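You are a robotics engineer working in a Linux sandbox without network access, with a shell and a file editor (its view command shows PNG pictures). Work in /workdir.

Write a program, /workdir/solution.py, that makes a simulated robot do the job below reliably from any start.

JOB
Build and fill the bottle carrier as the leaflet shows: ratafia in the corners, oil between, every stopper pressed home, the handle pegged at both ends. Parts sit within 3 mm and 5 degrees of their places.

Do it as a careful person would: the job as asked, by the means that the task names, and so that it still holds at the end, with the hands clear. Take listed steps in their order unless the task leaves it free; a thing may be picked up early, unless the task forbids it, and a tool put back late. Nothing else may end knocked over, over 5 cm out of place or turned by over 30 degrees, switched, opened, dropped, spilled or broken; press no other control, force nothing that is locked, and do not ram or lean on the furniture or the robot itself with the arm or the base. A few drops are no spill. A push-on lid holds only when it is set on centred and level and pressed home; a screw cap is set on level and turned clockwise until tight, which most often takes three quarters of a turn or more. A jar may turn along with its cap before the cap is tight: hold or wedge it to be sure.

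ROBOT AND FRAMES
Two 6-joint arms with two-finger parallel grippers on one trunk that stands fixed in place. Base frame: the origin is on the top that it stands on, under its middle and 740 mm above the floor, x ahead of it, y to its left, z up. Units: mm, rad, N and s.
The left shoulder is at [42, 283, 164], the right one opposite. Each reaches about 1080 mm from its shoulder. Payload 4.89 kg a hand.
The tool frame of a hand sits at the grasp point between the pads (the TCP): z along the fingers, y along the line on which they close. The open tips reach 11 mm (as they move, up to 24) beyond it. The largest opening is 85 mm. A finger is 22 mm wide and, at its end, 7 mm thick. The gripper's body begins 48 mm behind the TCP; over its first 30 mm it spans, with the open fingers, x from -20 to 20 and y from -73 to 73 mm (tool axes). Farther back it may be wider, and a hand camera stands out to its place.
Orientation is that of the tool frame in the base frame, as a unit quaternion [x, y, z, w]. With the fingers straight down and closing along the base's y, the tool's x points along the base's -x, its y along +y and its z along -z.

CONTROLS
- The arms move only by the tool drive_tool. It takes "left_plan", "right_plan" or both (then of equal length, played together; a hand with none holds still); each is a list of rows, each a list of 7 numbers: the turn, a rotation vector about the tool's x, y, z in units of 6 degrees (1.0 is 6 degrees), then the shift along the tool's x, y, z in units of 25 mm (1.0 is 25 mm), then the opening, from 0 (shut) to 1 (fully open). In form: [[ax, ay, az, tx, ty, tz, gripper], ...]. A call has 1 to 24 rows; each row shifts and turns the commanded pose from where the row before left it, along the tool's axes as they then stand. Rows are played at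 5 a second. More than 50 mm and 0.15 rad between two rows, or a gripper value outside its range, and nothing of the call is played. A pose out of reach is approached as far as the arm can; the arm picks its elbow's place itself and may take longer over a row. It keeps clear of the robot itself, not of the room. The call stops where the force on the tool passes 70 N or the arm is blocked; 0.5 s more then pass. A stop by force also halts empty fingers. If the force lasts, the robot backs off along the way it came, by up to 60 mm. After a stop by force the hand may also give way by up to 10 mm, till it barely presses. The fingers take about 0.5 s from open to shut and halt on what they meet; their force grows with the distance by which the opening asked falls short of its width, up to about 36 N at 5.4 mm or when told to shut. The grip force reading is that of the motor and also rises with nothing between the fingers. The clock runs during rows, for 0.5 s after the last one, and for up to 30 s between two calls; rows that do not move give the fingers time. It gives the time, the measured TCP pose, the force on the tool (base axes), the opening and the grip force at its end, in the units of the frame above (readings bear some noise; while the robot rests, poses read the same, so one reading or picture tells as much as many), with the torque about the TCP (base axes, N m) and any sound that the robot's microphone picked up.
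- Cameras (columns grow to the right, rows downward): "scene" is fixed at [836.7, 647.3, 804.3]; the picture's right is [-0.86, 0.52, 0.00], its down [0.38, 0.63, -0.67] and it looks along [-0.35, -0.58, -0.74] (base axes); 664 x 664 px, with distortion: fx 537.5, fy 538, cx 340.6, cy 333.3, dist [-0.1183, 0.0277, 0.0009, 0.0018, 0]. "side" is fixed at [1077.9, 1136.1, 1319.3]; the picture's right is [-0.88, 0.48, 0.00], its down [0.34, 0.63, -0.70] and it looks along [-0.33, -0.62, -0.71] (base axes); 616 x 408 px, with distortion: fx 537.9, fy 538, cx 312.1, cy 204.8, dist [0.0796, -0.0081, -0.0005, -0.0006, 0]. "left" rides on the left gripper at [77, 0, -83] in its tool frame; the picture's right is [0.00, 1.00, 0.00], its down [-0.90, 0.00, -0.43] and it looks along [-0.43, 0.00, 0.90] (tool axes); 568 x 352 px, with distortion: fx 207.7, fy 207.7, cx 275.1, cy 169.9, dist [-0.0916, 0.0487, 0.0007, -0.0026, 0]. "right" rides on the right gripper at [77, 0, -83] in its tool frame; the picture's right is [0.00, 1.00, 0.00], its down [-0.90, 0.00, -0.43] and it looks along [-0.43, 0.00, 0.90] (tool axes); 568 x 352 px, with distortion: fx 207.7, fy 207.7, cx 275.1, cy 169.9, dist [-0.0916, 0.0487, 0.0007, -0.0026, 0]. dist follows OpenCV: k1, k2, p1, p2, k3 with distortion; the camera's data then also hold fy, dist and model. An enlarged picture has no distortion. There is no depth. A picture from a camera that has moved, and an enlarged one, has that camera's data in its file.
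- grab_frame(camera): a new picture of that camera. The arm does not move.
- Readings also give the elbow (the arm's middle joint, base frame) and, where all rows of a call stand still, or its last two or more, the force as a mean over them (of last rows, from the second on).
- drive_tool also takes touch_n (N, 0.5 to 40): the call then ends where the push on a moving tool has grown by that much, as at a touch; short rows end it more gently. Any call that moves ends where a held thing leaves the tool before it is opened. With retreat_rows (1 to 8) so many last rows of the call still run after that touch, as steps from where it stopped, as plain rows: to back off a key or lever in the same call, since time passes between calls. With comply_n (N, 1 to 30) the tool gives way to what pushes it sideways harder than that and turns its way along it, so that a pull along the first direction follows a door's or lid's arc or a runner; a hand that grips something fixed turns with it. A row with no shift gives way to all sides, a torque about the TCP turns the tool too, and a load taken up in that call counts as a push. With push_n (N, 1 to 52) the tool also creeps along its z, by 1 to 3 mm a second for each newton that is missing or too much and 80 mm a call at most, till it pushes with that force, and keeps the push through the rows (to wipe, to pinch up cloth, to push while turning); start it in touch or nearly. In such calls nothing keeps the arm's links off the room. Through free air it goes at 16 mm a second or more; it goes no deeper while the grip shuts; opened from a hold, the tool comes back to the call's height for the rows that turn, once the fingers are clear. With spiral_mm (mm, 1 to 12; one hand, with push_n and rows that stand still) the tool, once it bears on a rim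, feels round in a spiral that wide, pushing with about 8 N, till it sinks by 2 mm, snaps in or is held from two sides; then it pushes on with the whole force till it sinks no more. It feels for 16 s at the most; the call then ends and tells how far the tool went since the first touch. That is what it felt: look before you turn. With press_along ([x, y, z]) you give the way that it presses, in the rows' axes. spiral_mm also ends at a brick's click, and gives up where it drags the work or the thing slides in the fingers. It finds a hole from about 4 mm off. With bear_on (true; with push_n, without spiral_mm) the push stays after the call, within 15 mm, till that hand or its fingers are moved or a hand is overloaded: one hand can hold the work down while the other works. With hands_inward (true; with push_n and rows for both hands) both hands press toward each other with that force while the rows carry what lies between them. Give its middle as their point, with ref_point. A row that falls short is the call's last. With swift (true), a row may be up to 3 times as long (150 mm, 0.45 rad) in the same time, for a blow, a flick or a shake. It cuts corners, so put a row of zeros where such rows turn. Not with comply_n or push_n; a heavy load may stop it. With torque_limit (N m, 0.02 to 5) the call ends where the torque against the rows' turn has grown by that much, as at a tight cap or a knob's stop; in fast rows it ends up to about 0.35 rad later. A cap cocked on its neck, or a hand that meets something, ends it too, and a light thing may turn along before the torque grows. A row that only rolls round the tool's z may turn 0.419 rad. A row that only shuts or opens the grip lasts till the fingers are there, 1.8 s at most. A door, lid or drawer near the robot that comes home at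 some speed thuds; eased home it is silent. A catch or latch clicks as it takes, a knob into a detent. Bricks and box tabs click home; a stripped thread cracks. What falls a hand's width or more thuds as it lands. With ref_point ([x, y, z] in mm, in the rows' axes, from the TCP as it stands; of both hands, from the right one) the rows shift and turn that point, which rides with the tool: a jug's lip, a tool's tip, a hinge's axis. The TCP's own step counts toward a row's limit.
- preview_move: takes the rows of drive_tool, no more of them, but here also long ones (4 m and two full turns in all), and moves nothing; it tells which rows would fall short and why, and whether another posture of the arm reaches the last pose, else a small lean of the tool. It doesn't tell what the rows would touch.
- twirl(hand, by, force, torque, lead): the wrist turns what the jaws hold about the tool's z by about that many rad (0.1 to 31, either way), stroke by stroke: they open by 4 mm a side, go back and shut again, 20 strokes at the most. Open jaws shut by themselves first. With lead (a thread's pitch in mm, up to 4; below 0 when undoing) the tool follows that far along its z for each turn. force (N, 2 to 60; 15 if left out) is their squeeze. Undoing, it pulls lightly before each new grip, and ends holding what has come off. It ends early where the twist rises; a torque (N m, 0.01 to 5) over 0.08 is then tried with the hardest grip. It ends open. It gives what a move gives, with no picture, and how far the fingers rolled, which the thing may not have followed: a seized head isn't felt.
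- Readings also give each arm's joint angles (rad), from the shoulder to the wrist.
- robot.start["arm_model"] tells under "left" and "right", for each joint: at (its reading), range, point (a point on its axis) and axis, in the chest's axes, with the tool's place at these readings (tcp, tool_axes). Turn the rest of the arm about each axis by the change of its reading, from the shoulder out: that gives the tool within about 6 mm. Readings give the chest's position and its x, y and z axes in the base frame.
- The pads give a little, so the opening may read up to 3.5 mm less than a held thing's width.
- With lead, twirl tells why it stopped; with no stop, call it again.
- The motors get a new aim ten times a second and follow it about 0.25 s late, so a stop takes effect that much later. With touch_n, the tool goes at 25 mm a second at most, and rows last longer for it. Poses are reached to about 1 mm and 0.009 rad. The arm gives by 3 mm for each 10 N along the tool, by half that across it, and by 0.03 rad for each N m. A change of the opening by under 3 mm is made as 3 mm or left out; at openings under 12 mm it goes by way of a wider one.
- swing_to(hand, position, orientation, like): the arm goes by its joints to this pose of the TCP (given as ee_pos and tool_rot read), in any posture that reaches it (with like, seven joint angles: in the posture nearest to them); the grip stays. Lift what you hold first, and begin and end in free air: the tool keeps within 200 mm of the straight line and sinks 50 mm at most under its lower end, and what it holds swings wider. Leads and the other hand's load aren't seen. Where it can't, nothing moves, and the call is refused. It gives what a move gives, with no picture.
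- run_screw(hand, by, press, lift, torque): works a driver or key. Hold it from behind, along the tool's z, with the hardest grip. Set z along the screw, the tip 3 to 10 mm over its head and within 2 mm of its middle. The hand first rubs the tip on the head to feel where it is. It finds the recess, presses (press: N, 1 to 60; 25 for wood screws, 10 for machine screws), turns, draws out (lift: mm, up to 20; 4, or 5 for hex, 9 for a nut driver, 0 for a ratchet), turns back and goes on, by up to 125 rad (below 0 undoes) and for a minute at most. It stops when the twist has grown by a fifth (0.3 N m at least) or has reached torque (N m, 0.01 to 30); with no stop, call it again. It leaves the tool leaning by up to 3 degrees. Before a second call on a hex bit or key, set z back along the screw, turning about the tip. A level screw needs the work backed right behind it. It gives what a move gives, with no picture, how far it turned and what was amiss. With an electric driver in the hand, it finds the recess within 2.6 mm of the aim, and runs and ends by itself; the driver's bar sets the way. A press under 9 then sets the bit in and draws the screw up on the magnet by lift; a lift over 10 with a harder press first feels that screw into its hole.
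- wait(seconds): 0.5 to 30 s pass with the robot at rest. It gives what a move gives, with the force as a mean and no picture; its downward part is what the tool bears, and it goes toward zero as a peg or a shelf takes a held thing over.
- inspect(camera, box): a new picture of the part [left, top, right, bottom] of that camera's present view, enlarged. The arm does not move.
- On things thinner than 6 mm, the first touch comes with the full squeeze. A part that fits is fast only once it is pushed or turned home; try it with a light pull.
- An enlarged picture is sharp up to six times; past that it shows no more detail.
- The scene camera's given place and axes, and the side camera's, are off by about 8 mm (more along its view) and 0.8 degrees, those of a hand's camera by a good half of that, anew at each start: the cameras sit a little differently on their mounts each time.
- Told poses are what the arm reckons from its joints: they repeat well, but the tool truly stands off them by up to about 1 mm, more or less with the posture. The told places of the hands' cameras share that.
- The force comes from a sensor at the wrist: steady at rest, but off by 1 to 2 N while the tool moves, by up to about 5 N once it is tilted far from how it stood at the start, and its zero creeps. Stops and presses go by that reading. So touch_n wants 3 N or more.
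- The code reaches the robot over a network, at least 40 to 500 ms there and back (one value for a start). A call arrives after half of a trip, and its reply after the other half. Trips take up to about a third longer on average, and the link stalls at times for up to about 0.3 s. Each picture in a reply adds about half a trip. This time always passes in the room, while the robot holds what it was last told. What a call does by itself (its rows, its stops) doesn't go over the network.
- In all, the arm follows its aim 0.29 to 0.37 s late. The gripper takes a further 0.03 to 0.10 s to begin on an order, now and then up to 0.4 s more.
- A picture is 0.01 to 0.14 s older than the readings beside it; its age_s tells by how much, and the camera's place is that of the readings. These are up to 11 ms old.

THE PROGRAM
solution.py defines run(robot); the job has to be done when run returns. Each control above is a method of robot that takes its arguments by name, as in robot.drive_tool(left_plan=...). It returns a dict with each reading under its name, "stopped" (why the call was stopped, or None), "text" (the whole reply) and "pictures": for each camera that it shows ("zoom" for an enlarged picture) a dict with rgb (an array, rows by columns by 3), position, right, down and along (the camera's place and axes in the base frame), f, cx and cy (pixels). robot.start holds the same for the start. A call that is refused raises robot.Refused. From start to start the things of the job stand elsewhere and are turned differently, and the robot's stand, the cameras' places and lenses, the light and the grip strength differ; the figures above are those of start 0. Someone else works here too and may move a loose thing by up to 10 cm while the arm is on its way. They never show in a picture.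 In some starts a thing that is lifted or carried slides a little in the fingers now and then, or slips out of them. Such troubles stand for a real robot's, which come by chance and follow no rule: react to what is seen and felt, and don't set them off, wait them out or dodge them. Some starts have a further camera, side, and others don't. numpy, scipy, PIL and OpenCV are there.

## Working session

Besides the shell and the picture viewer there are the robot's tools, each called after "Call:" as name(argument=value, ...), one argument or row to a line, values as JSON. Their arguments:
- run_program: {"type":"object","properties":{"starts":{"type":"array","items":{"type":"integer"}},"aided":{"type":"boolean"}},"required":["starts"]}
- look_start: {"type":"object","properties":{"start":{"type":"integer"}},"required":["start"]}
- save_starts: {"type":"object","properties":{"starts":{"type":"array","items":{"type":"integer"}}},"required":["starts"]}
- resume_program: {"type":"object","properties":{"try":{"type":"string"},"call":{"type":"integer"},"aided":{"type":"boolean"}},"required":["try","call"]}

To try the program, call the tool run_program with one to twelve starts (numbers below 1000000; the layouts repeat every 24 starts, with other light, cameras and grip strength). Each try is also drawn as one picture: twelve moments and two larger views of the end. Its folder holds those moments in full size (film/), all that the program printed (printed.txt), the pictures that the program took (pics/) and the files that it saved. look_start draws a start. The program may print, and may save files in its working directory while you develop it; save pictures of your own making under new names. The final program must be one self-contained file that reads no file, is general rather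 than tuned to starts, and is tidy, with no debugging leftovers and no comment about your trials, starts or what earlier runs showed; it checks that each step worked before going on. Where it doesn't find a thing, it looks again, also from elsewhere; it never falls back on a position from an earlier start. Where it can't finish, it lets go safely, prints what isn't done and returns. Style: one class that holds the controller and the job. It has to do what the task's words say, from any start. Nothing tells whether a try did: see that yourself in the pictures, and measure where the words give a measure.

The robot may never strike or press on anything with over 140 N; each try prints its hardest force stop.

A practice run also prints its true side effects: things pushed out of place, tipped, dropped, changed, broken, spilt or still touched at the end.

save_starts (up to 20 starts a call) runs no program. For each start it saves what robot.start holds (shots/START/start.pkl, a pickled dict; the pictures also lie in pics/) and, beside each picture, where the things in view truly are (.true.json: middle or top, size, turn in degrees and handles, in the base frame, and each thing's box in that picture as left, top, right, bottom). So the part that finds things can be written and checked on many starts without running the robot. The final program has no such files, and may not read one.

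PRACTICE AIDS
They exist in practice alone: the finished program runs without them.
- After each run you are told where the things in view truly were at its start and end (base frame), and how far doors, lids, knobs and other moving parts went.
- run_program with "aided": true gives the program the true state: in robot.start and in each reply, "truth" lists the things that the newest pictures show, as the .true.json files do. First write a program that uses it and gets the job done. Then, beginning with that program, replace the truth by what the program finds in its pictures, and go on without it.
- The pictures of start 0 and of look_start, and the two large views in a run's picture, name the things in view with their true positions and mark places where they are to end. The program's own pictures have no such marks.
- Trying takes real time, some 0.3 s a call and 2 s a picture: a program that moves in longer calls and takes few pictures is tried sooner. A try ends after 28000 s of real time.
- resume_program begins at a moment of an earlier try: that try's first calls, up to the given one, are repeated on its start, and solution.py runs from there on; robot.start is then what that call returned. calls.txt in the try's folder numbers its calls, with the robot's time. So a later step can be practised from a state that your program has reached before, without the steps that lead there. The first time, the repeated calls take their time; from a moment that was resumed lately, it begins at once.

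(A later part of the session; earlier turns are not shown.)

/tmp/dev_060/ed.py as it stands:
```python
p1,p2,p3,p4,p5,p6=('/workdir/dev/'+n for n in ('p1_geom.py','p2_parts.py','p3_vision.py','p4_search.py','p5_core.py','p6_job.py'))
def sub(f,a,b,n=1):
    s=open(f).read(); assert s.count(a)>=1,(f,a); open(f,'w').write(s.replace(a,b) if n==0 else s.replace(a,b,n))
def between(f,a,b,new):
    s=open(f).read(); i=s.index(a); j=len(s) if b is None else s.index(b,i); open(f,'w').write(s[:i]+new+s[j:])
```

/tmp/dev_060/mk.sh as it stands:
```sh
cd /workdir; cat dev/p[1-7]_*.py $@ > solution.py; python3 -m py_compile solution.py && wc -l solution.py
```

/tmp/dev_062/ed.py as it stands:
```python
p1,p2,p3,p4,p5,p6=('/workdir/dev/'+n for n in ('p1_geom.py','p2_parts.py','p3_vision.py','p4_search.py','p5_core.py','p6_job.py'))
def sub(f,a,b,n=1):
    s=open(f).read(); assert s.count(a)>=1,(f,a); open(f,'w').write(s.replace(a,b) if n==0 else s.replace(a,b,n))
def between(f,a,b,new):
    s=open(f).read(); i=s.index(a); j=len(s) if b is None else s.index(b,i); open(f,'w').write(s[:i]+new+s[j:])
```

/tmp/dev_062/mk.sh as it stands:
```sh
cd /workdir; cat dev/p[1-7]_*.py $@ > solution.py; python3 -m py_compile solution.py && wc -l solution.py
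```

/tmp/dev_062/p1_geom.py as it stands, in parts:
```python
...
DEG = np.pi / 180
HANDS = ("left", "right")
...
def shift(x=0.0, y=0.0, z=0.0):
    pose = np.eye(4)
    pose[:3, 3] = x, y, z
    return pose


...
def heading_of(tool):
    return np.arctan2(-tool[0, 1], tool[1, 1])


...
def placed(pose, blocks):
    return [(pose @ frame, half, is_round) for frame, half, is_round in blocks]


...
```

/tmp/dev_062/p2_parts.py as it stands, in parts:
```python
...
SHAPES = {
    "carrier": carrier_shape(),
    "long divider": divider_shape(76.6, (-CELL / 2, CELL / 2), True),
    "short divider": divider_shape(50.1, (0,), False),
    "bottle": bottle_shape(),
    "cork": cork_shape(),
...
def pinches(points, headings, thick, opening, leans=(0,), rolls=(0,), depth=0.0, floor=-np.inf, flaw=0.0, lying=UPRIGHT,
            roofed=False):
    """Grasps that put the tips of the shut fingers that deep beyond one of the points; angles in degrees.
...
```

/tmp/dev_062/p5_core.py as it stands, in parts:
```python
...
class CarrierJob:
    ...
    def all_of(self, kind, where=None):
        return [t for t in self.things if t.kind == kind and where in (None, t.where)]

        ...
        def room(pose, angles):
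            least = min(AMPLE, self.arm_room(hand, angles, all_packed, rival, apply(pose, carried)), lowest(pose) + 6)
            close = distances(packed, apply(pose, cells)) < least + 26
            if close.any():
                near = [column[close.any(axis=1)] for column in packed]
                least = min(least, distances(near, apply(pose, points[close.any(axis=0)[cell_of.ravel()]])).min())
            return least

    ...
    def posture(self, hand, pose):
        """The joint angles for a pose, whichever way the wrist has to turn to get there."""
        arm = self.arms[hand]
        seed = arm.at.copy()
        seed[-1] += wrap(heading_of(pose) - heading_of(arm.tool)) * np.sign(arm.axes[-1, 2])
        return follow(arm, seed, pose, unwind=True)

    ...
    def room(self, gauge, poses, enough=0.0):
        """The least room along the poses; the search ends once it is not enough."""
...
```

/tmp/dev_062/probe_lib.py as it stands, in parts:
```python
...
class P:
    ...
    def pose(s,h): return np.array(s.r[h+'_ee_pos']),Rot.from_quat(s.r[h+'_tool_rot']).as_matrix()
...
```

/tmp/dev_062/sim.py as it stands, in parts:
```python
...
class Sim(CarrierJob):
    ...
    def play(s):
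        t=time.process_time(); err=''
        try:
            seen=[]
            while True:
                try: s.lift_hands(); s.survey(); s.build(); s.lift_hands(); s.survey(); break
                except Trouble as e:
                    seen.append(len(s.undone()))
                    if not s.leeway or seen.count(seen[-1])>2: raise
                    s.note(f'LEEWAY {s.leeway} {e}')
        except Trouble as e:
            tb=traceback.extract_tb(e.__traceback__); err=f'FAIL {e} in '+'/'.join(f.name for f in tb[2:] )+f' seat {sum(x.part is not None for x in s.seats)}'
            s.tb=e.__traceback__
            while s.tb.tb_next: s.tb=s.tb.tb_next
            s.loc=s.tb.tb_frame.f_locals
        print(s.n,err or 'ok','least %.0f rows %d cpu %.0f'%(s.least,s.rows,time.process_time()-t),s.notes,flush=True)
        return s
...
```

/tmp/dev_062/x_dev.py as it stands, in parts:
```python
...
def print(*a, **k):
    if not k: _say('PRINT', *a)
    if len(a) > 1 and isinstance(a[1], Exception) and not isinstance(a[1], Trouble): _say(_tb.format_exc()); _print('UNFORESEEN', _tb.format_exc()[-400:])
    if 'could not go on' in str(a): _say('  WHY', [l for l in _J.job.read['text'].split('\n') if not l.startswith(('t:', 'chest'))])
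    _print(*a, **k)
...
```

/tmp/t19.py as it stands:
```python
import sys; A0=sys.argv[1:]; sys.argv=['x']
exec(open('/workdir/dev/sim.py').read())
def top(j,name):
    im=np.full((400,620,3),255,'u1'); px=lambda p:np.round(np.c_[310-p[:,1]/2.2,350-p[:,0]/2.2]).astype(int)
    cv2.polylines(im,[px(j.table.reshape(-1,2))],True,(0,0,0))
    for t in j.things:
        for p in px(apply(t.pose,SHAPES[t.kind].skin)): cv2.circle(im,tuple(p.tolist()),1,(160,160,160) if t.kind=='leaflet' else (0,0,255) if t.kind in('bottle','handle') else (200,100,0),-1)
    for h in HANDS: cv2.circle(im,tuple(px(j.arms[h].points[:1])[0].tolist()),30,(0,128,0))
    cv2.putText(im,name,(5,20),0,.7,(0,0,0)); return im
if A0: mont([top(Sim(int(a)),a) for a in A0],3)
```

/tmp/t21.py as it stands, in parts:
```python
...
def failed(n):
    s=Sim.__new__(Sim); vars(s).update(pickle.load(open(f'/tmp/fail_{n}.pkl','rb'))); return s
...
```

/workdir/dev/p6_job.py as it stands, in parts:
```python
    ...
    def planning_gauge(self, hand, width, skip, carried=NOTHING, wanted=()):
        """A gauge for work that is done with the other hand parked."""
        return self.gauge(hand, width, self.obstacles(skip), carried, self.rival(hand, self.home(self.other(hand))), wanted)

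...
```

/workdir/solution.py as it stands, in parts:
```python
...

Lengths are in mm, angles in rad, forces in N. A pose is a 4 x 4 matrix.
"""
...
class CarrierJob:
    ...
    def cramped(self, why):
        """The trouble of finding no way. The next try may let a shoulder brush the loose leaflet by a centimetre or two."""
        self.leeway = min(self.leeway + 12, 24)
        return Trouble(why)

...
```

```bash
cd /workdir && cat > /tmp/t24.py <<'EOF'
import sys; sys.argv=['x']
exec(open('/tmp/t21.py').read())
j=failed(83); t=j.all_of('bottle','table')[0]; j.leeway=0
for z,thick,op,depth in ((121,25,42,21),(112,25,42,12)):
 for lean in (-45,-58,58,-61):
  for hand in HANDS:
    out=[]
    for g in pinches([(0,0,z)],range(0,360,30),thick,op,(lean,),depth=depth):
        at=t.pose@g.pose; q=j.posture(hand,at)
        if q is not None:
            ga=j.planning_gauge(hand,op,[t],wanted=placed(t.pose,SHAPES['bottle'].blocks)); out.append((round(j.room(ga,[at,shift(z=35)@at],-99)) if np.isfinite(j.room(ga,[at,shift(z=35)@at],-99)) else -99,round(float(q[0]),2),round(heading_of(at)/DEG)))
    print(z,lean,hand,sorted(out,reverse=True)[:2])
EOF
OMP_NUM_THREADS=1 python3 /tmp/t24.py
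```

```text
121 -45 left [(-31, 0.84, 103)]
121 -45 right [(-33, -0.05, 103), (-39, -0.17, 133)]
121 -58 left [(-28, 0.82, 103)]
121 -58 right [(-38, 0.02, 103), (-43, 0.01, 73)]
121 58 left [(-28, 0.82, -77), (-52, 0.94, -47)]
121 58 right [(-38, 0.02, -77), (-43, 0.01, -107)]
121 -61 left [(-28, 0.81, 103)]
121 -61 right [(-40, 0.03, 103), (-44, 0.02, 73)]
112 -45 left [(-29, 0.83, 103)]
112 -45 right [(-32, -0.04, 103), (-38, -0.16, 133)]
112 -58 left [(-24, 0.72, 73), (-25, 0.81, 103)]
112 -58 right [(-36, 0.03, 103), (-44, 0.02, 73)]
112 58 left [(-24, 0.72, -107), (-25, 0.81, -77)]
112 58 right [(-36, 0.03, -77), (-44, 0.02, -107)]
112 -61 left [(-23, 0.72, 73), (-25, 0.81, 103)]
112 -61 right [(-38, 0.05, 103), (-44, -0.06, 43)]
```

```bash
cd /workdir && cat > /tmp/e.py <<'EOF'
exec(open('/workdir/dev/ed.py').read())
sub(p5,'''may let a shoulder brush the loose leaflet by a centimetre or two."""
        self.leeway = min(self.leeway + 12, 24)''','''may let a shoulder nudge the loose leaflet a little further."""
        self.leeway = min(self.leeway + 12, 36)''')
sub(p1,'''Lengths are in mm,''','''The hand cameras find the parts on the table and measure each of them before it is taken and again in
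the fingers, by fitting its shape to the picture. Ways are planned round all that is known, and parts are
seated by touch. After any trouble the table is looked over anew and the work goes on from what is there.

Lengths are in mm,''')
EOF
python3 /tmp/e.py && sh dev/mk.sh && export OMP_NUM_THREADS=1 OPENBLAS_NUM_THREADS=1 && sed -i 's/seen.count(seen\[-1\])>2/seen.count(seen[-1])>3/' dev/sim.py && python3 dev/sim.py 83 | cut -c1-200; grep -n "open(\|pickle\|truth\|print(\|import " solution.py; grep -n "#" solution.py | grep -v -- "-----"; cp solution.py /tmp/final_a.py; rm -rf /tmp/dev_068; cp -r dev /tmp/dev_068
```

```text
2116 solution.py
83 ok least -33 rows 2866 cpu 122 ['moved carrier 0mm -30deg', 'LEEWAY 12 no bottle is within reach', 'LEEWAY 24 no bottle is within reach', 'LEEWAY 36 no bottle is within reach', 'ARMHIT right -19 in
9:import heapq
10:from itertools import islice
11:from types import SimpleNamespace as Bag
13:import cv2
14:import numpy as np
15:from scipy import ndimage, optimize
16:from scipy.spatial.transform import Rotation
1792:    def lay_open(self, handle):
1815:            if thing.kind == "handle" and askew(thing.pose) and self.lay_open(thing):
2098:            print("Trouble:", trouble)
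2112:        print("Not done: " + "; ".join(self.undone()) if self.undone() else "The carrier is built and filled.")
185:# An edge sample is a row: point, direction, the normals of its two faces, and
186:# whether it shows also where both faces are seen.
234:# Each part's origin is under its middle; a peg's is in the middle of its head.
329:# A peg's hole, about the place of the peg.
1015:# Where a part's tip tries to enter, in rounds with a new look before each.
2033:                # The touch shoves the carrier on a little, so the peg has to follow it.
```

```bash
cd /workdir; cmp solution.py /tmp/final_a.py && echo same; wc -l solution.py; python3 -c "import ast;ast.parse(open('solution.py').read());print('ok')"; grep -n "open(\|print(" solution.py | head -30
```

```text
same
2116 solution.py
ok
1792:    def lay_open(self, handle):
1815:            if thing.kind == "handle" and askew(thing.pose) and self.lay_open(thing):
2098:            print("Trouble:", trouble)
2112:        print("Not done: " + "; ".join(self.undone()) if self.undone() else "The carrier is built and filled.")
```

Call:
run_program(
  starts=[216,217,218,219,220,221,222,223],
)

```text
start 216: the program ran to its end; ended at 1476 s after 566 calls; force stops 0; side effects: none; picture: runs/068_start216/film.png
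truly, at the start (base frame, mm): wooden bottle carrier middle [457.0, 30.0, 29.0], turned 80.0 degrees; long divider middle [364.0, -179.0, 37.0], turned 71.0 degrees; short divider middle [448.0, -209.0, 37.0], turned 71.0 degrees; short divider middle [406.0, -194.0, 37.0], turned 71.0 degrees; small ratafia bottle middle [586.0, -118.0, 63.0], turned 41.0 degrees; small oil bottle middle [594.0, -231.0, 63.0], turned 72.0 degrees; small ratafia bottle middle [538.0, -306.0, 63.0], turned 177.0 degrees; small ratafia bottle middle [525.0, 221.0, 63.0], turned 115.0 degrees; small oil bottle middle [497.0, 336.0, 63.0], turned -22.0 degrees; small ratafia bottle middle [600.0, 235.0, 63.0], turned 90.0 degrees; carrier handle middle [412.0, 441.0, 100.0], turned -178.0 degrees; handle peg middle [640.0, 25.0, 9.0], turned -91.0 degrees; handle peg middle [565.0, 114.0, 9.0], turned 103.0 degrees; cork stopper middle [418.0, 221.0, 21.0], turned 94.0 degrees; cork stopper middle [415.0, 269.0, 21.0], turned 94.0 degrees; cork stopper middle [412.0, 317.0, 21.0], turned 94.0 degrees
truly, at the end (base frame, mm): wooden bottle carrier middle [437.0, 9.0, 29.0], turned 119.0 degrees; long divider middle [437.0, 9.0, 31.0], turned 119.0 degrees; short divider middle [424.0, 32.0, 31.0], turned 29.0 degrees; short divider middle [450.0, -14.0, 31.0], turned 29.0 degrees; small ratafia bottle middle [434.0, 68.0, 69.0], turned 39.0 degrees; small oil bottle middle [415.0, -5.0, 69.0], turned 102.0 degrees; small ratafia bottle middle [387.0, 43.0, 69.0], turned -153.0 degrees; small ratafia bottle middle [486.0, -25.0, 69.0], turned 55.0 degrees; small oil bottle middle [460.0, 21.0, 69.0], turned 67.0 degrees; small ratafia bottle middle [440.0, -50.0, 69.0], turned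 149.0 degrees; carrier handle middle [437.0, 9.0, 100.0], turned -61.0 degrees; handle peg middle [486.0, -77.0, 35.0], turned -61.0 degrees; handle peg middle [389.0, 96.0, 35.0], turned 119.0 degrees; cork stopper middle [460.0, 21.0, 132.0], turned 123.0 degrees; cork stopper middle [434.0, 68.0, 132.0], turned -27.0 degrees; cork stopper middle [486.0, -25.0, 132.0], turned -57.0 degrees
The carrier is built and filled.

start 217: the program ran to its end; ended at 1418 s after 559 calls; force stops 0; side effects: none; picture: runs/068_start217/film.png
truly, at the start (base frame, mm): wooden bottle carrier middle [416.0, -70.0, 29.0], turned 6.0 degrees; long divider middle [383.0, -306.0, 37.0], turned 73.0 degrees; short divider middle [469.0, -332.0, 37.0], turned 73.0 degrees; short divider middle [426.0, -319.0, 37.0], turned 73.0 degrees; small ratafia bottle middle [419.0, -180.0, 63.0], turned 90.0 degrees; small oil bottle middle [542.0, -291.0, 63.0], turned 114.0 degrees; small ratafia bottle middle [541.0, -382.0, 63.0], turned -135.0 degrees; small ratafia bottle middle [527.0, 74.0, 63.0], turned 106.0 degrees; small oil bottle middle [554.0, 233.0, 63.0], turned 118.0 degrees; small ratafia bottle middle [627.0, 144.0, 63.0], turned 111.0 degrees; carrier handle middle [474.0, 356.0, 100.0], turned -173.0 degrees; handle peg middle [665.0, -59.0, 9.0], turned -60.0 degrees; handle peg middle [612.0, 77.0, 9.0], turned 55.0 degrees; cork stopper middle [457.0, 73.0, 21.0], turned 101.0 degrees; cork stopper middle [447.0, 120.0, 21.0], turned 101.0 degrees; cork stopper middle [438.0, 167.0, 21.0], turned 101.0 degrees
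truly, at the end (base frame, mm): wooden bottle carrier middle [538.0, -71.0, 29.0], turned 36.0 degrees; long divider middle [538.0, -70.0, 31.0], turned -144.0 degrees; short divider middle [517.0, -86.0, 31.0], turned 126.0 degrees; short divider middle [560.0, -55.0, 31.0], turned 126.0 degrees; small ratafia bottle middle [565.0, -17.0, 69.0], turned 99.0 degrees; small oil bottle middle [554.0, -92.0, 69.0], turned 126.0 degrees; small ratafia bottle middle [511.0, -124.0, 69.0], turned -155.0 degrees; small ratafia bottle middle [479.0, -80.0, 69.0], turned 143.0 degrees; small oil bottle middle [523.0, -49.0, 69.0], turned 93.0 degrees; small ratafia bottle middle [597.0, -60.0, 69.0], turned 146.0 degrees; carrier handle middle [538.0, -71.0, 100.0], turned -144.0 degrees; handle peg middle [458.0, -129.0, 35.0], turned -144.0 degrees; handle peg middle [618.0, -12.0, 35.0], turned 36.0 degrees; cork stopper middle [523.0, -49.0, 132.0], turned 132.0 degrees; cork stopper middle [554.0, -92.0, 132.0], turned 77.0 degrees; cork stopper middle [565.0, -17.0, 132.0], turned 78.0 degrees
The carrier is built and filled.

start 218: the program ran to its end; ended at 1428 s after 573 calls; force stops 0; side effects: none; picture: runs/068_start218/film.png
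truly, at the start (base frame, mm): wooden bottle carrier middle [448.0, -91.0, 29.0], turned -141.0 degrees; long divider middle [356.0, -345.0, 37.0], turned 96.0 degrees; short divider middle [446.0, -335.0, 37.0], turned 96.0 degrees; short divider middle [401.0, -340.0, 37.0], turned 96.0 degrees; small ratafia bottle middle [513.0, -247.0, 63.0], turned 60.0 degrees; small oil bottle middle [590.0, -350.0, 63.0], turned 50.0 degrees; small ratafia bottle middle [407.0, -476.0, 63.0], turned 111.0 degrees; small ratafia bottle middle [529.0, 58.0, 63.0], turned 81.0 degrees; small oil bottle middle [507.0, 157.0, 63.0], turned 111.0 degrees; small ratafia bottle middle [591.0, 167.0, 63.0], turned 111.0 degrees; carrier handle middle [453.0, 279.0, 100.0], turned 177.0 degrees; handle peg middle [602.0, -78.0, 9.0], turned 116.0 degrees; handle peg middle [663.0, -65.0, 9.0], turned 99.0 degrees; cork stopper middle [391.0, 64.0, 21.0], turned 63.0 degrees; cork stopper middle [413.0, 107.0, 21.0], turned 63.0 degrees; cork stopper middle [435.0, 149.0, 21.0], turned 63.0 degrees
truly, at the end (base frame, mm): wooden bottle carrier middle [469.0, -70.0, 29.0], turned -120.0 degrees; long divider middle [469.0, -70.0, 31.0], turned -120.0 degrees; short divider middle [482.0, -47.0, 31.0], turned -30.0 degrees; short divider middle [456.0, -93.0, 31.0], turned -30.0 degrees; small ratafia bottle middle [473.0, -10.0, 69.0], turned 89.0 degrees; small oil bottle middle [491.0, -84.0, 69.0], turned -39.0 degrees; small ratafia bottle middle [464.0, -130.0, 69.0], turned -91.0 degrees; small ratafia bottle middle [419.0, -102.0, 69.0], turned 81.0 degrees; small oil bottle middle [447.0, -55.0, 69.0], turned 112.0 degrees; small ratafia bottle middle [520.0, -37.0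, 69.0], turned 80.0 degrees; carrier handle middle [469.0, -70.0, 100.0], turned 59.0 degrees; handle peg middle [418.0, -155.0, 35.0], turned -121.0 degrees; handle peg middle [519.0, 16.0, 35.0], turned 60.0 degrees; cork stopper middle [464.0, -130.0, 132.0], turned 32.0 degrees; cork stopper middle [419.0, -102.0, 132.0], turned 3.0 degrees; cork stopper middle [491.0, -84.0, 132.0], turned 3.0 degrees
Trouble: the bottle slipped out of the fingers
The carrier is built and filled.

start 219: the program ran to its end; ended at 457 s after 160 calls; force stops 3, the hardest at 77 N; side effects: bc short1 is still touched; picture: runs/068_start219/film.png
truly, at the start (base frame, mm): wooden bottle carrier middle [438.0, 37.0, 29.0], turned 92.0 degrees; long divider middle [365.0, -185.0, 37.0], turned 83.0 degrees; short divider middle [454.0, -196.0, 37.0], turned 83.0 degrees; short divider middle [410.0, -191.0, 37.0], turned 83.0 degrees; small ratafia bottle middle [584.0, -93.0, 63.0], turned -86.0 degrees; small oil bottle middle [519.0, -201.0, 63.0], turned 101.0 degrees; small ratafia bottle middle [532.0, -291.0, 63.0], turned 94.0 degrees; small ratafia bottle middle [498.0, 220.0, 63.0], turned 105.0 degrees; small oil bottle middle [480.0, 348.0, 63.0], turned 89.0 degrees; small ratafia bottle middle [611.0, 245.0, 63.0], turned 83.0 degrees; carrier handle middle [464.0, 475.0, 100.0], turned 178.0 degrees; handle peg middle [615.0, 45.0, 9.0], turned -90.0 degrees; handle peg middle [559.0, 111.0, 9.0], turned -84.0 degrees; cork stopper middle [368.0, 191.0, 21.0], turned 75.0 degrees; cork stopper middle [381.0, 237.0, 21.0], turned 75.0 degrees; cork stopper middle [393.0, 284.0, 21.0], turned 75.0 degrees
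truly, at the end (base frame, mm): wooden bottle carrier middle [442.0, -224.0, 87.0], turned 157.0 degrees; long divider middle [441.0, -224.0, 89.0], turned 157.0 degrees; short divider middle [459.0, -198.0, 37.0], turned 83.0 degrees; short divider middle [414.0, -235.0, 511.0], turned 83.0 degrees; small ratafia bottle middle [584.0, -93.0, 63.0], turned -86.0 degrees; small oil bottle middle [587.0, -231.0, 22.0], turned 66.0 degrees; small ratafia bottle middle [532.0, -291.0, 63.0], turned 94.0 degrees; small ratafia bottle middle [498.0, 220.0, 63.0], turned 105.0 degrees; small oil bottle middle [480.0, 348.0, 63.0], turned 89.0 degrees; small ratafia bottle middle [611.0, 245.0, 63.0], turned 83.0 degrees; carrier handle middle [464.0, 475.0, 100.0], turned 178.0 degrees; handle peg middle [615.0, 45.0, 9.0], turned -90.0 degrees; handle peg middle [559.0, 111.0, 9.0], turned -84.0 degrees; cork stopper middle [368.0, 191.0, 21.0], turned 75.0 degrees; cork stopper middle [381.0, 237.0, 21.0], turned 75.0 degrees; cork stopper middle [393.0, 284.0, 21.0], turned 75.0 degrees
Trouble: the carrier is not where it should be
Trouble: the carrier is not where it should be
Trouble: the right hand did not get where it was sent: stopped in row 24 (right hand): the force on the tool passed its limit at 70 N (the readings are from after the stop); the commanded pose is now the measured one
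Trouble: the carrier is not where it should be
Trouble: the right hand did not get where it was sent: stopped in row 2 (right hand): the force on the tool passed its limit at 77 N (the readings are from after the stop); the commanded pose is now the measured one
Trouble: the carrier is not where it should be
Trouble: the right hand did not get where it was sent: stopped in row 24 (right hand): the force on the tool passed its limit at 71 N (the readings are from after the stop); the commanded pose is now the measured one
Not done: short divider not in place; short divider not in place; bottle not in place; bottle not in place; bottle not in place; bottle not in place; bottle not in place; bottle not in place; cork not in place; cork not in place; cork not in place; cork not in place; cork not in place; cork not in place; handle not in place; peg not in place; peg not in place

start 220: the program ran to its end; ended at 1210 s after 494 calls; force stops 0; side effects: none; picture: runs/068_start220/film.png
truly, at the start (base frame, mm): wooden bottle carrier middle [435.0, -54.0, 29.0], turned 67.0 degrees; long divider middle [309.0, -321.0, 37.0], turned 116.0 degrees; short divider middle [390.0, -282.0, 37.0], turned 116.0 degrees; short divider middle [350.0, -301.0, 37.0], turned 116.0 degrees; small ratafia bottle middle [568.0, -223.0, 63.0], turned 97.0 degrees; small oil bottle middle [603.0, -294.0, 63.0], turned 52.0 degrees; small ratafia bottle middle [556.0, -406.0, 63.0], turned 77.0 degrees; small ratafia bottle middle [503.0, 126.0, 63.0], turned 126.0 degrees; small oil bottle middle [533.0, 245.0, 63.0], turned 114.0 degrees; small ratafia bottle middle [598.0, 119.0, 63.0], turned 35.0 degrees; carrier handle middle [420.0, 365.0, 100.0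], turned 177.0 degrees; handle peg middle [589.0, -133.0, 9.0], turned 46.0 degrees; handle peg middle [580.0, 28.0, 9.0], turned 73.0 degrees; cork stopper middle [425.0, 149.0, 21.0], turned 87.0 degrees; cork stopper middle [428.0, 197.0, 21.0], turned 87.0 degrees; cork stopper middle [430.0, 245.0, 21.0], turned 87.0 degrees
truly, at the end (base frame, mm): wooden bottle carrier middle [435.0, -51.0, 29.0], turned 67.0 degrees; long divider middle [435.0, -51.0, 31.0], turned -113.0 degrees; short divider middle [446.0, -26.0, 31.0], turned 157.0 degrees; short divider middle [425.0, -76.0, 31.0], turned 157.0 degrees; small ratafia bottle middle [432.0, 9.0, 69.0], turned 134.0 degrees; small oil bottle middle [411.0, -40.0, 69.0], turned 88.0 degrees; small ratafia bottle middle [480.0, -12.0, 69.0], turned 143.0 degrees; small ratafia bottle middle [439.0, -110.0, 69.0], turned 102.0 degrees; small oil bottle middle [461.0, -61.0, 69.0], turned 90.0 degrees; small ratafia bottle middle [390.0, -89.0, 69.0], turned 12.0 degrees; carrier handle middle [435.0, -51.0, 100.0], turned 67.0 degrees; handle peg middle [396.0, -142.0, 35.0], turned -114.0 degrees; handle peg middle [475.0, 40.0, 35.0], turned 67.0 degrees; cork stopper middle [480.0, -12.0, 132.0], turned 34.0 degrees; cork stopper middle [432.0, 9.0, 132.0], turned -26.0 degrees; cork stopper middle [411.0, -40.0, 132.0], turned -26.0 degrees
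The carrier is built and filled.

start 221: the program ran to its end; ended at 1316 s after 518 calls; force stops 0; side effects: none; picture: runs/068_start221/film.png
truly, at the start (base frame, mm): wooden bottle carrier middle [466.0, -29.0, 29.0], turned 92.0 degrees; long divider middle [364.0, -240.0, 37.0], turned 91.0 degrees; short divider middle [454.0, -239.0, 37.0], turned 91.0 degrees; short divider middle [409.0, -239.0, 37.0], turned 91.0 degrees; small ratafia bottle middle [599.0, -197.0, 63.0], turned 90.0 degrees; small oil bottle middle [518.0, -236.0, 63.0], turned 138.0 degrees; small ratafia bottle middle [608.0, -404.0, 63.0], turned 49.0 degrees; small ratafia bottle middle [654.0, 1.0, 63.0], turned -142.0 degrees; small oil bottle middle [501.0, 216.0, 63.0], turned 111.0 degrees; small ratafia bottle middle [613.0, 175.0, 63.0], turned 101.0 degrees; carrier handle middle [501.0, 368.0, 100.0], turned 161.0 degrees; handle peg middle [609.0, -90.0, 9.0], turned 12.0 degrees; handle peg middle [587.0, 54.0, 9.0], turned 91.0 degrees; cork stopper middle [417.0, 163.0, 21.0], turned 95.0 degrees; cork stopper middle [413.0, 211.0, 21.0], turned 95.0 degrees; cork stopper middle [409.0, 259.0, 21.0], turned 95.0 degrees
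truly, at the end (base frame, mm): wooden bottle carrier middle [466.0, -29.0, 29.0], turned 90.0 degrees; long divider middle [466.0, -30.0, 31.0], turned 90.0 degrees; short divider middle [466.0, -56.0, 31.0], turned 180.0 degrees; short divider middle [466.0, -3.0, 31.0], turned 180.0 degrees; small ratafia bottle middle [493.0, 22.0, 69.0], turned 179.0 degrees; small oil bottle middle [439.0, -28.0, 69.0], turned 168.0 degrees; small ratafia bottle middle [492.0, -84.0, 69.0], turned -162.0 degrees; small ratafia bottle middle [439.0, -81.0, 69.0], turned -112.0 degrees; small oil bottle middle [493.0, -29.0, 69.0], turned 80.0 degrees; small ratafia bottle middle [439.0, 24.0, 69.0], turned 42.0 degrees; carrier handle middle [466.0, -29.0, 100.0], turned 90.0 degrees; handle peg middle [466.0, -128.0, 35.0], turned -90.0 degrees; handle peg middle [467.0, 70.0, 35.0], turned 90.0 degrees; cork stopper middle [439.0, -81.0, 132.0], turned 66.0 degrees; cork stopper middle [439.0, 24.0, 132.0], turned 35.0 degrees; cork stopper middle [439.0, -28.0, 132.0], turned 94.0 degrees
The carrier is built and filled.

start 222: the program ran to its end; ended at 1143 s after 517 calls; force stops 0; side effects: none; picture: runs/068_start222/film.png
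truly, at the start (base frame, mm): wooden bottle carrier middle [473.0, -54.0, 29.0], turned 87.0 degrees; long divider middle [342.0, -251.0, 37.0], turned 74.0 degrees; short divider middle [428.0, -276.0, 37.0], turned 74.0 degrees; short divider middle [385.0, -263.0, 37.0], turned 74.0 degrees; small ratafia bottle middle [531.0, -207.0, 63.0], turned -62.0 degrees; small oil bottle middle [620.0, -279.0, 63.0], turned -124.0 degrees; small ratafia bottle middle [566.0, -366.0, 63.0], turned 73.0 degrees; small ratafia bottle middle [521.0, 97.0, 63.0], turned 96.0 degrees; small oil bottle middle [522.0, 168.0, 63.0], turned 113.0 degrees; small ratafia bottle middle [612.0, 108.0, 63.0], turned 138.0 degrees; carrier handle middle [417.0, 363.0, 100.0], turned 153.0 degrees; handle peg middle [637.0, -195.0, 9.0], turned 63.0 degrees; handle peg middle [571.0, -12.0, 9.0], turned 100.0 degrees; cork stopper middle [453.0, 114.0, 21.0], turned 90.0 degrees; cork stopper middle [453.0, 162.0, 21.0], turned 90.0 degrees; cork stopper middle [453.0, 210.0, 21.0], turned 90.0 degrees
truly, at the end (base frame, mm): wooden bottle carrier middle [473.0, -53.0, 29.0], turned 87.0 degrees; long divider middle [473.0, -53.0, 31.0], turned 87.0 degrees; short divider middle [472.0, -79.0, 31.0], turned -3.0 degrees; short divider middle [475.0, -26.0, 31.0], turned -3.0 degrees; small ratafia bottle middle [450.0, 2.0, 69.0], turned -5.0 degrees; small oil bottle middle [500.0, -54.0, 69.0], turned -67.0 degrees; small ratafia bottle middle [497.0, -108.0, 69.0], turned 131.0 degrees; small ratafia bottle middle [445.0, -104.0, 69.0], turned 93.0 degrees; small oil bottle middle [448.0, -51.0, 69.0], turned 80.0 degrees; small ratafia bottle middle [504.0, -1.0, 69.0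], turned 75.0 degrees; carrier handle middle [473.0, -53.0, 100.0], turned 87.0 degrees; handle peg middle [479.0, 47.0, 35.0], turned 87.0 degrees; handle peg middle [468.0, -153.0, 35.0], turned -93.0 degrees; cork stopper middle [504.0, -1.0, 132.0], turned 57.0 degrees; cork stopper middle [450.0, 2.0, 132.0], turned 58.0 degrees; cork stopper middle [448.0, -51.0, 132.0], turned 88.0 degrees
The carrier is built and filled.

start 223: the program ran to its end; ended at 1117 s after 494 calls; force stops 0; side effects: none; picture: runs/068_start223/film.png
truly, at the start (base frame, mm): wooden bottle carrier middle [420.0, 2.0, 29.0], turned 88.0 degrees; long divider middle [317.0, -179.0, 37.0], turned 82.0 degrees; short divider middle [406.0, -193.0, 37.0], turned 82.0 degrees; short divider middle [361.0, -186.0, 37.0], turned 82.0 degrees; small ratafia bottle middle [491.0, -163.0, 63.0], turned 72.0 degrees; small oil bottle middle [517.0, -265.0, 63.0], turned -166.0 degrees; small ratafia bottle middle [399.0, -360.0, 63.0], turned 88.0 degrees; small ratafia bottle middle [452.0, 177.0, 63.0], turned 106.0 degrees; small oil bottle middle [465.0, 250.0, 63.0], turned 109.0 degrees; small ratafia bottle middle [599.0, 193.0, 63.0], turned 91.0 degrees; carrier handle middle [509.0, 379.0, 100.0], turned 146.0 degrees; handle peg middle [520.0, -87.0, 9.0], turned -76.0 degrees; handle peg middle [605.0, -6.0, 9.0], turned 115.0 degrees; cork stopper middle [333.0, 155.0, 21.0], turned 81.0 degrees; cork stopper middle [341.0, 202.0, 21.0], turned 81.0 degrees; cork stopper middle [348.0, 249.0, 21.0], turned 81.0 degrees
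truly, at the end (base frame, mm): wooden bottle carrier middle [417.0, 3.0, 29.0], turned 78.0 degrees; long divider middle [417.0, 3.0, 31.0], turned 78.0 degrees; short divider middle [423.0, 29.0, 31.0], turned -12.0 degrees; short divider middle [411.0, -23.0, 31.0], turned -12.0 degrees; small ratafia bottle middle [380.0, -44.0, 69.0], turned 90.0 degrees; small oil bottle middle [443.0, -2.0, 69.0], turned -148.0 degrees; small ratafia bottle middle [433.0, -55.0, 69.0], turned -135.0 degrees; small ratafia bottle middle [454.0, 49.0, 69.0], turned 125.0 degrees; small oil bottle middle [392.0, 9.0, 69.0], turned 66.0 degrees; small ratafia bottle middle [403.0, 61.0, 69.0], turned 19.0 degrees; carrier handle middle [417.0, 2.0, 100.0], turned 79.0 degrees; handle peg middle [397.0, -94.0, 35.0], turned -102.0 degrees; handle peg middle [437.0, 100.0, 35.0], turned 79.0 degrees; cork stopper middle [454.0, 49.0, 132.0], turned 69.0 degrees; cork stopper middle [403.0, 61.0, 132.0], turned -19.0 degrees; cork stopper middle [443.0, -2.0, 132.0], turned 126.0 degrees
The carrier is built and filled.
```

View /workdir/runs/068_start219/film.png

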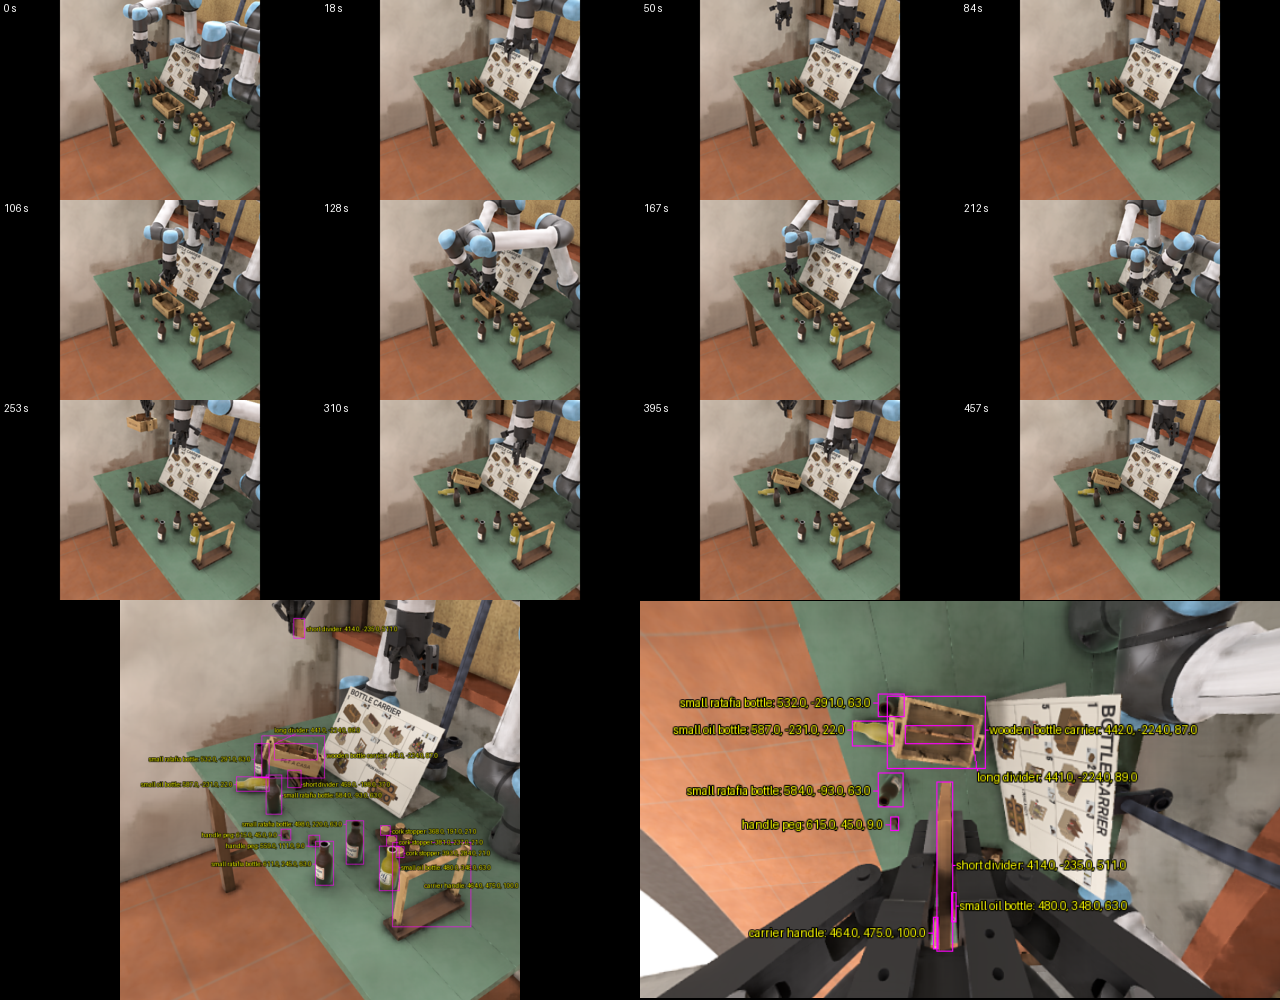

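```bash
cd /workdir; ls runs/068_start219; cat runs/068_start219/printed.txt; cut -c1-220 runs/068_start219/calls.txt | sed -n 1,110p
```

```text
calls.txt
film
film.png
pics
printed.txt
solution.py
Trouble: the carrier is not where it should be
Trouble: the carrier is not where it should be
Trouble: the right hand did not get where it was sent: stopped in row 24 (right hand): the force on the tool passed its limit at 70 N (the readings are from after the stop); the commanded pose is now the measured one
Trouble: the carrier is not where it should be
Trouble: the right hand did not get where it was sent: stopped in row 2 (right hand): the force on the tool passed its limit at 77 N (the readings are from after the stop); the commanded pose is now the measured one
Trouble: the carrier is not where it should be
Trouble: the right hand did not get where it was sent: stopped in row 24 (right hand): the force on the tool passed its limit at 71 N (the readings are from after the stop); the commanded pose is now the measured one
Not done: short divider not in place; short divider not in place; bottle not in place; bottle not in place; bottle not in place; bottle not in place; bottle not in place; bottle not in place; cork not in place; cork not in place; cork not in place; cork not in place; cork not in place; cork not in place; handle not in place; peg not in place; peg not in place
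1 3.1 s drive_tool
2 7.7 s drive_tool
3 7.9 s inspect
4 8.1 s inspect
5 12.8 s drive_tool
6 12.9 s inspect
7 13.1 s inspect
8 17.9 s drive_tool
9 18.0 s inspect
10 18.2 s inspect
11 21.5 s drive_tool
12 21.6 s inspect
13 26.4 s drive_tool
14 26.5 s inspect
15 31.2 s drive_tool
16 31.4 s inspect
17 34.7 s drive_tool
18 39.4 s drive_tool
19 39.5 s inspect
20 39.7 s inspect
21 44.5 s drive_tool
22 44.6 s inspect
23 44.8 s inspect
24 49.5 s drive_tool
25 49.6 s inspect
26 49.8 s inspect
27 53.1 s drive_tool
28 53.2 s inspect
29 58.0 s drive_tool
30 58.1 s inspect
31 62.8 s drive_tool
32 63.0 s inspect
33 66.3 s drive_tool
34 84.0 s drive_tool
35 88.9 s drive_tool
36 89.0 s inspect
37 91.4 s drive_tool
38 93.0 s drive_tool
39 95.2 s drive_tool
40 96.8 s drive_tool
41 99.1 s drive_tool
42 105.5 s drive_tool
43 107.4 s drive_tool
44 113.9 s drive_tool
45 115.7 s drive_tool
46 115.8 s inspect
47 116.2 s inspect
48 116.3 s inspect
49 118.8 s drive_tool
50 119.0 s inspect
51 119.3 s inspect
52 119.5 s inspect
53 121.8 s drive_tool
54 123.4 s drive_tool
55 125.0 s drive_tool
56 126.6 s drive_tool
57 128.2 s drive_tool
58 130.3 s drive_tool
59 133.9 s drive_tool
60 135.5 s drive_tool
61 138.2 s drive_tool
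62 138.3 s inspect
63 147.7 s drive_tool
64 149.5 s drive_tool
65 151.1 s drive_tool
66 156.6 s drive_tool
67 156.7 s inspect
68 158.9 s drive_tool
69 160.5 s drive_tool
70 162.7 s drive_tool
71 164.3 s drive_tool
72 166.6 s drive_tool
73 174.7 s drive_tool
74 177.5 s drive_tool
75 182.7 s drive_tool
76 182.9 s inspect
77 183.3 s inspect
78 183.4 s inspect
79 185.9 s drive_tool
80 186.0 s inspect
81 186.3 s inspect
82 186.5 s inspect
83 188.8 s drive_tool
84 190.9 s drive_tool
85 194.5 s drive_tool
86 211.9 s drive_tool
87 214.3 s drive_tool
88 216.2 s drive_tool
89 216.3 s inspect
90 220.2 s drive_tool
91 224.7 s drive_tool
92 230.7 s drive_tool
93 234.5 s drive_tool
94 234.6 s inspect
95 239.4 s drive_tool
96 239.5 s inspect
97 244.3 s drive_tool
98 244.4 s inspect
99 247.8 s drive_tool
100 247.9 s inspect
101 252.7 s drive_tool
102 252.8 s inspect
103 257.6 s drive_tool
104 257.8 s inspect
105 261.1 s drive_tool
106 276.6 s drive_tool
107 277.8 s drive_tool
108 283.3 s drive_tool
109 283.5 s inspect
110 287.1 s drive_tool
```

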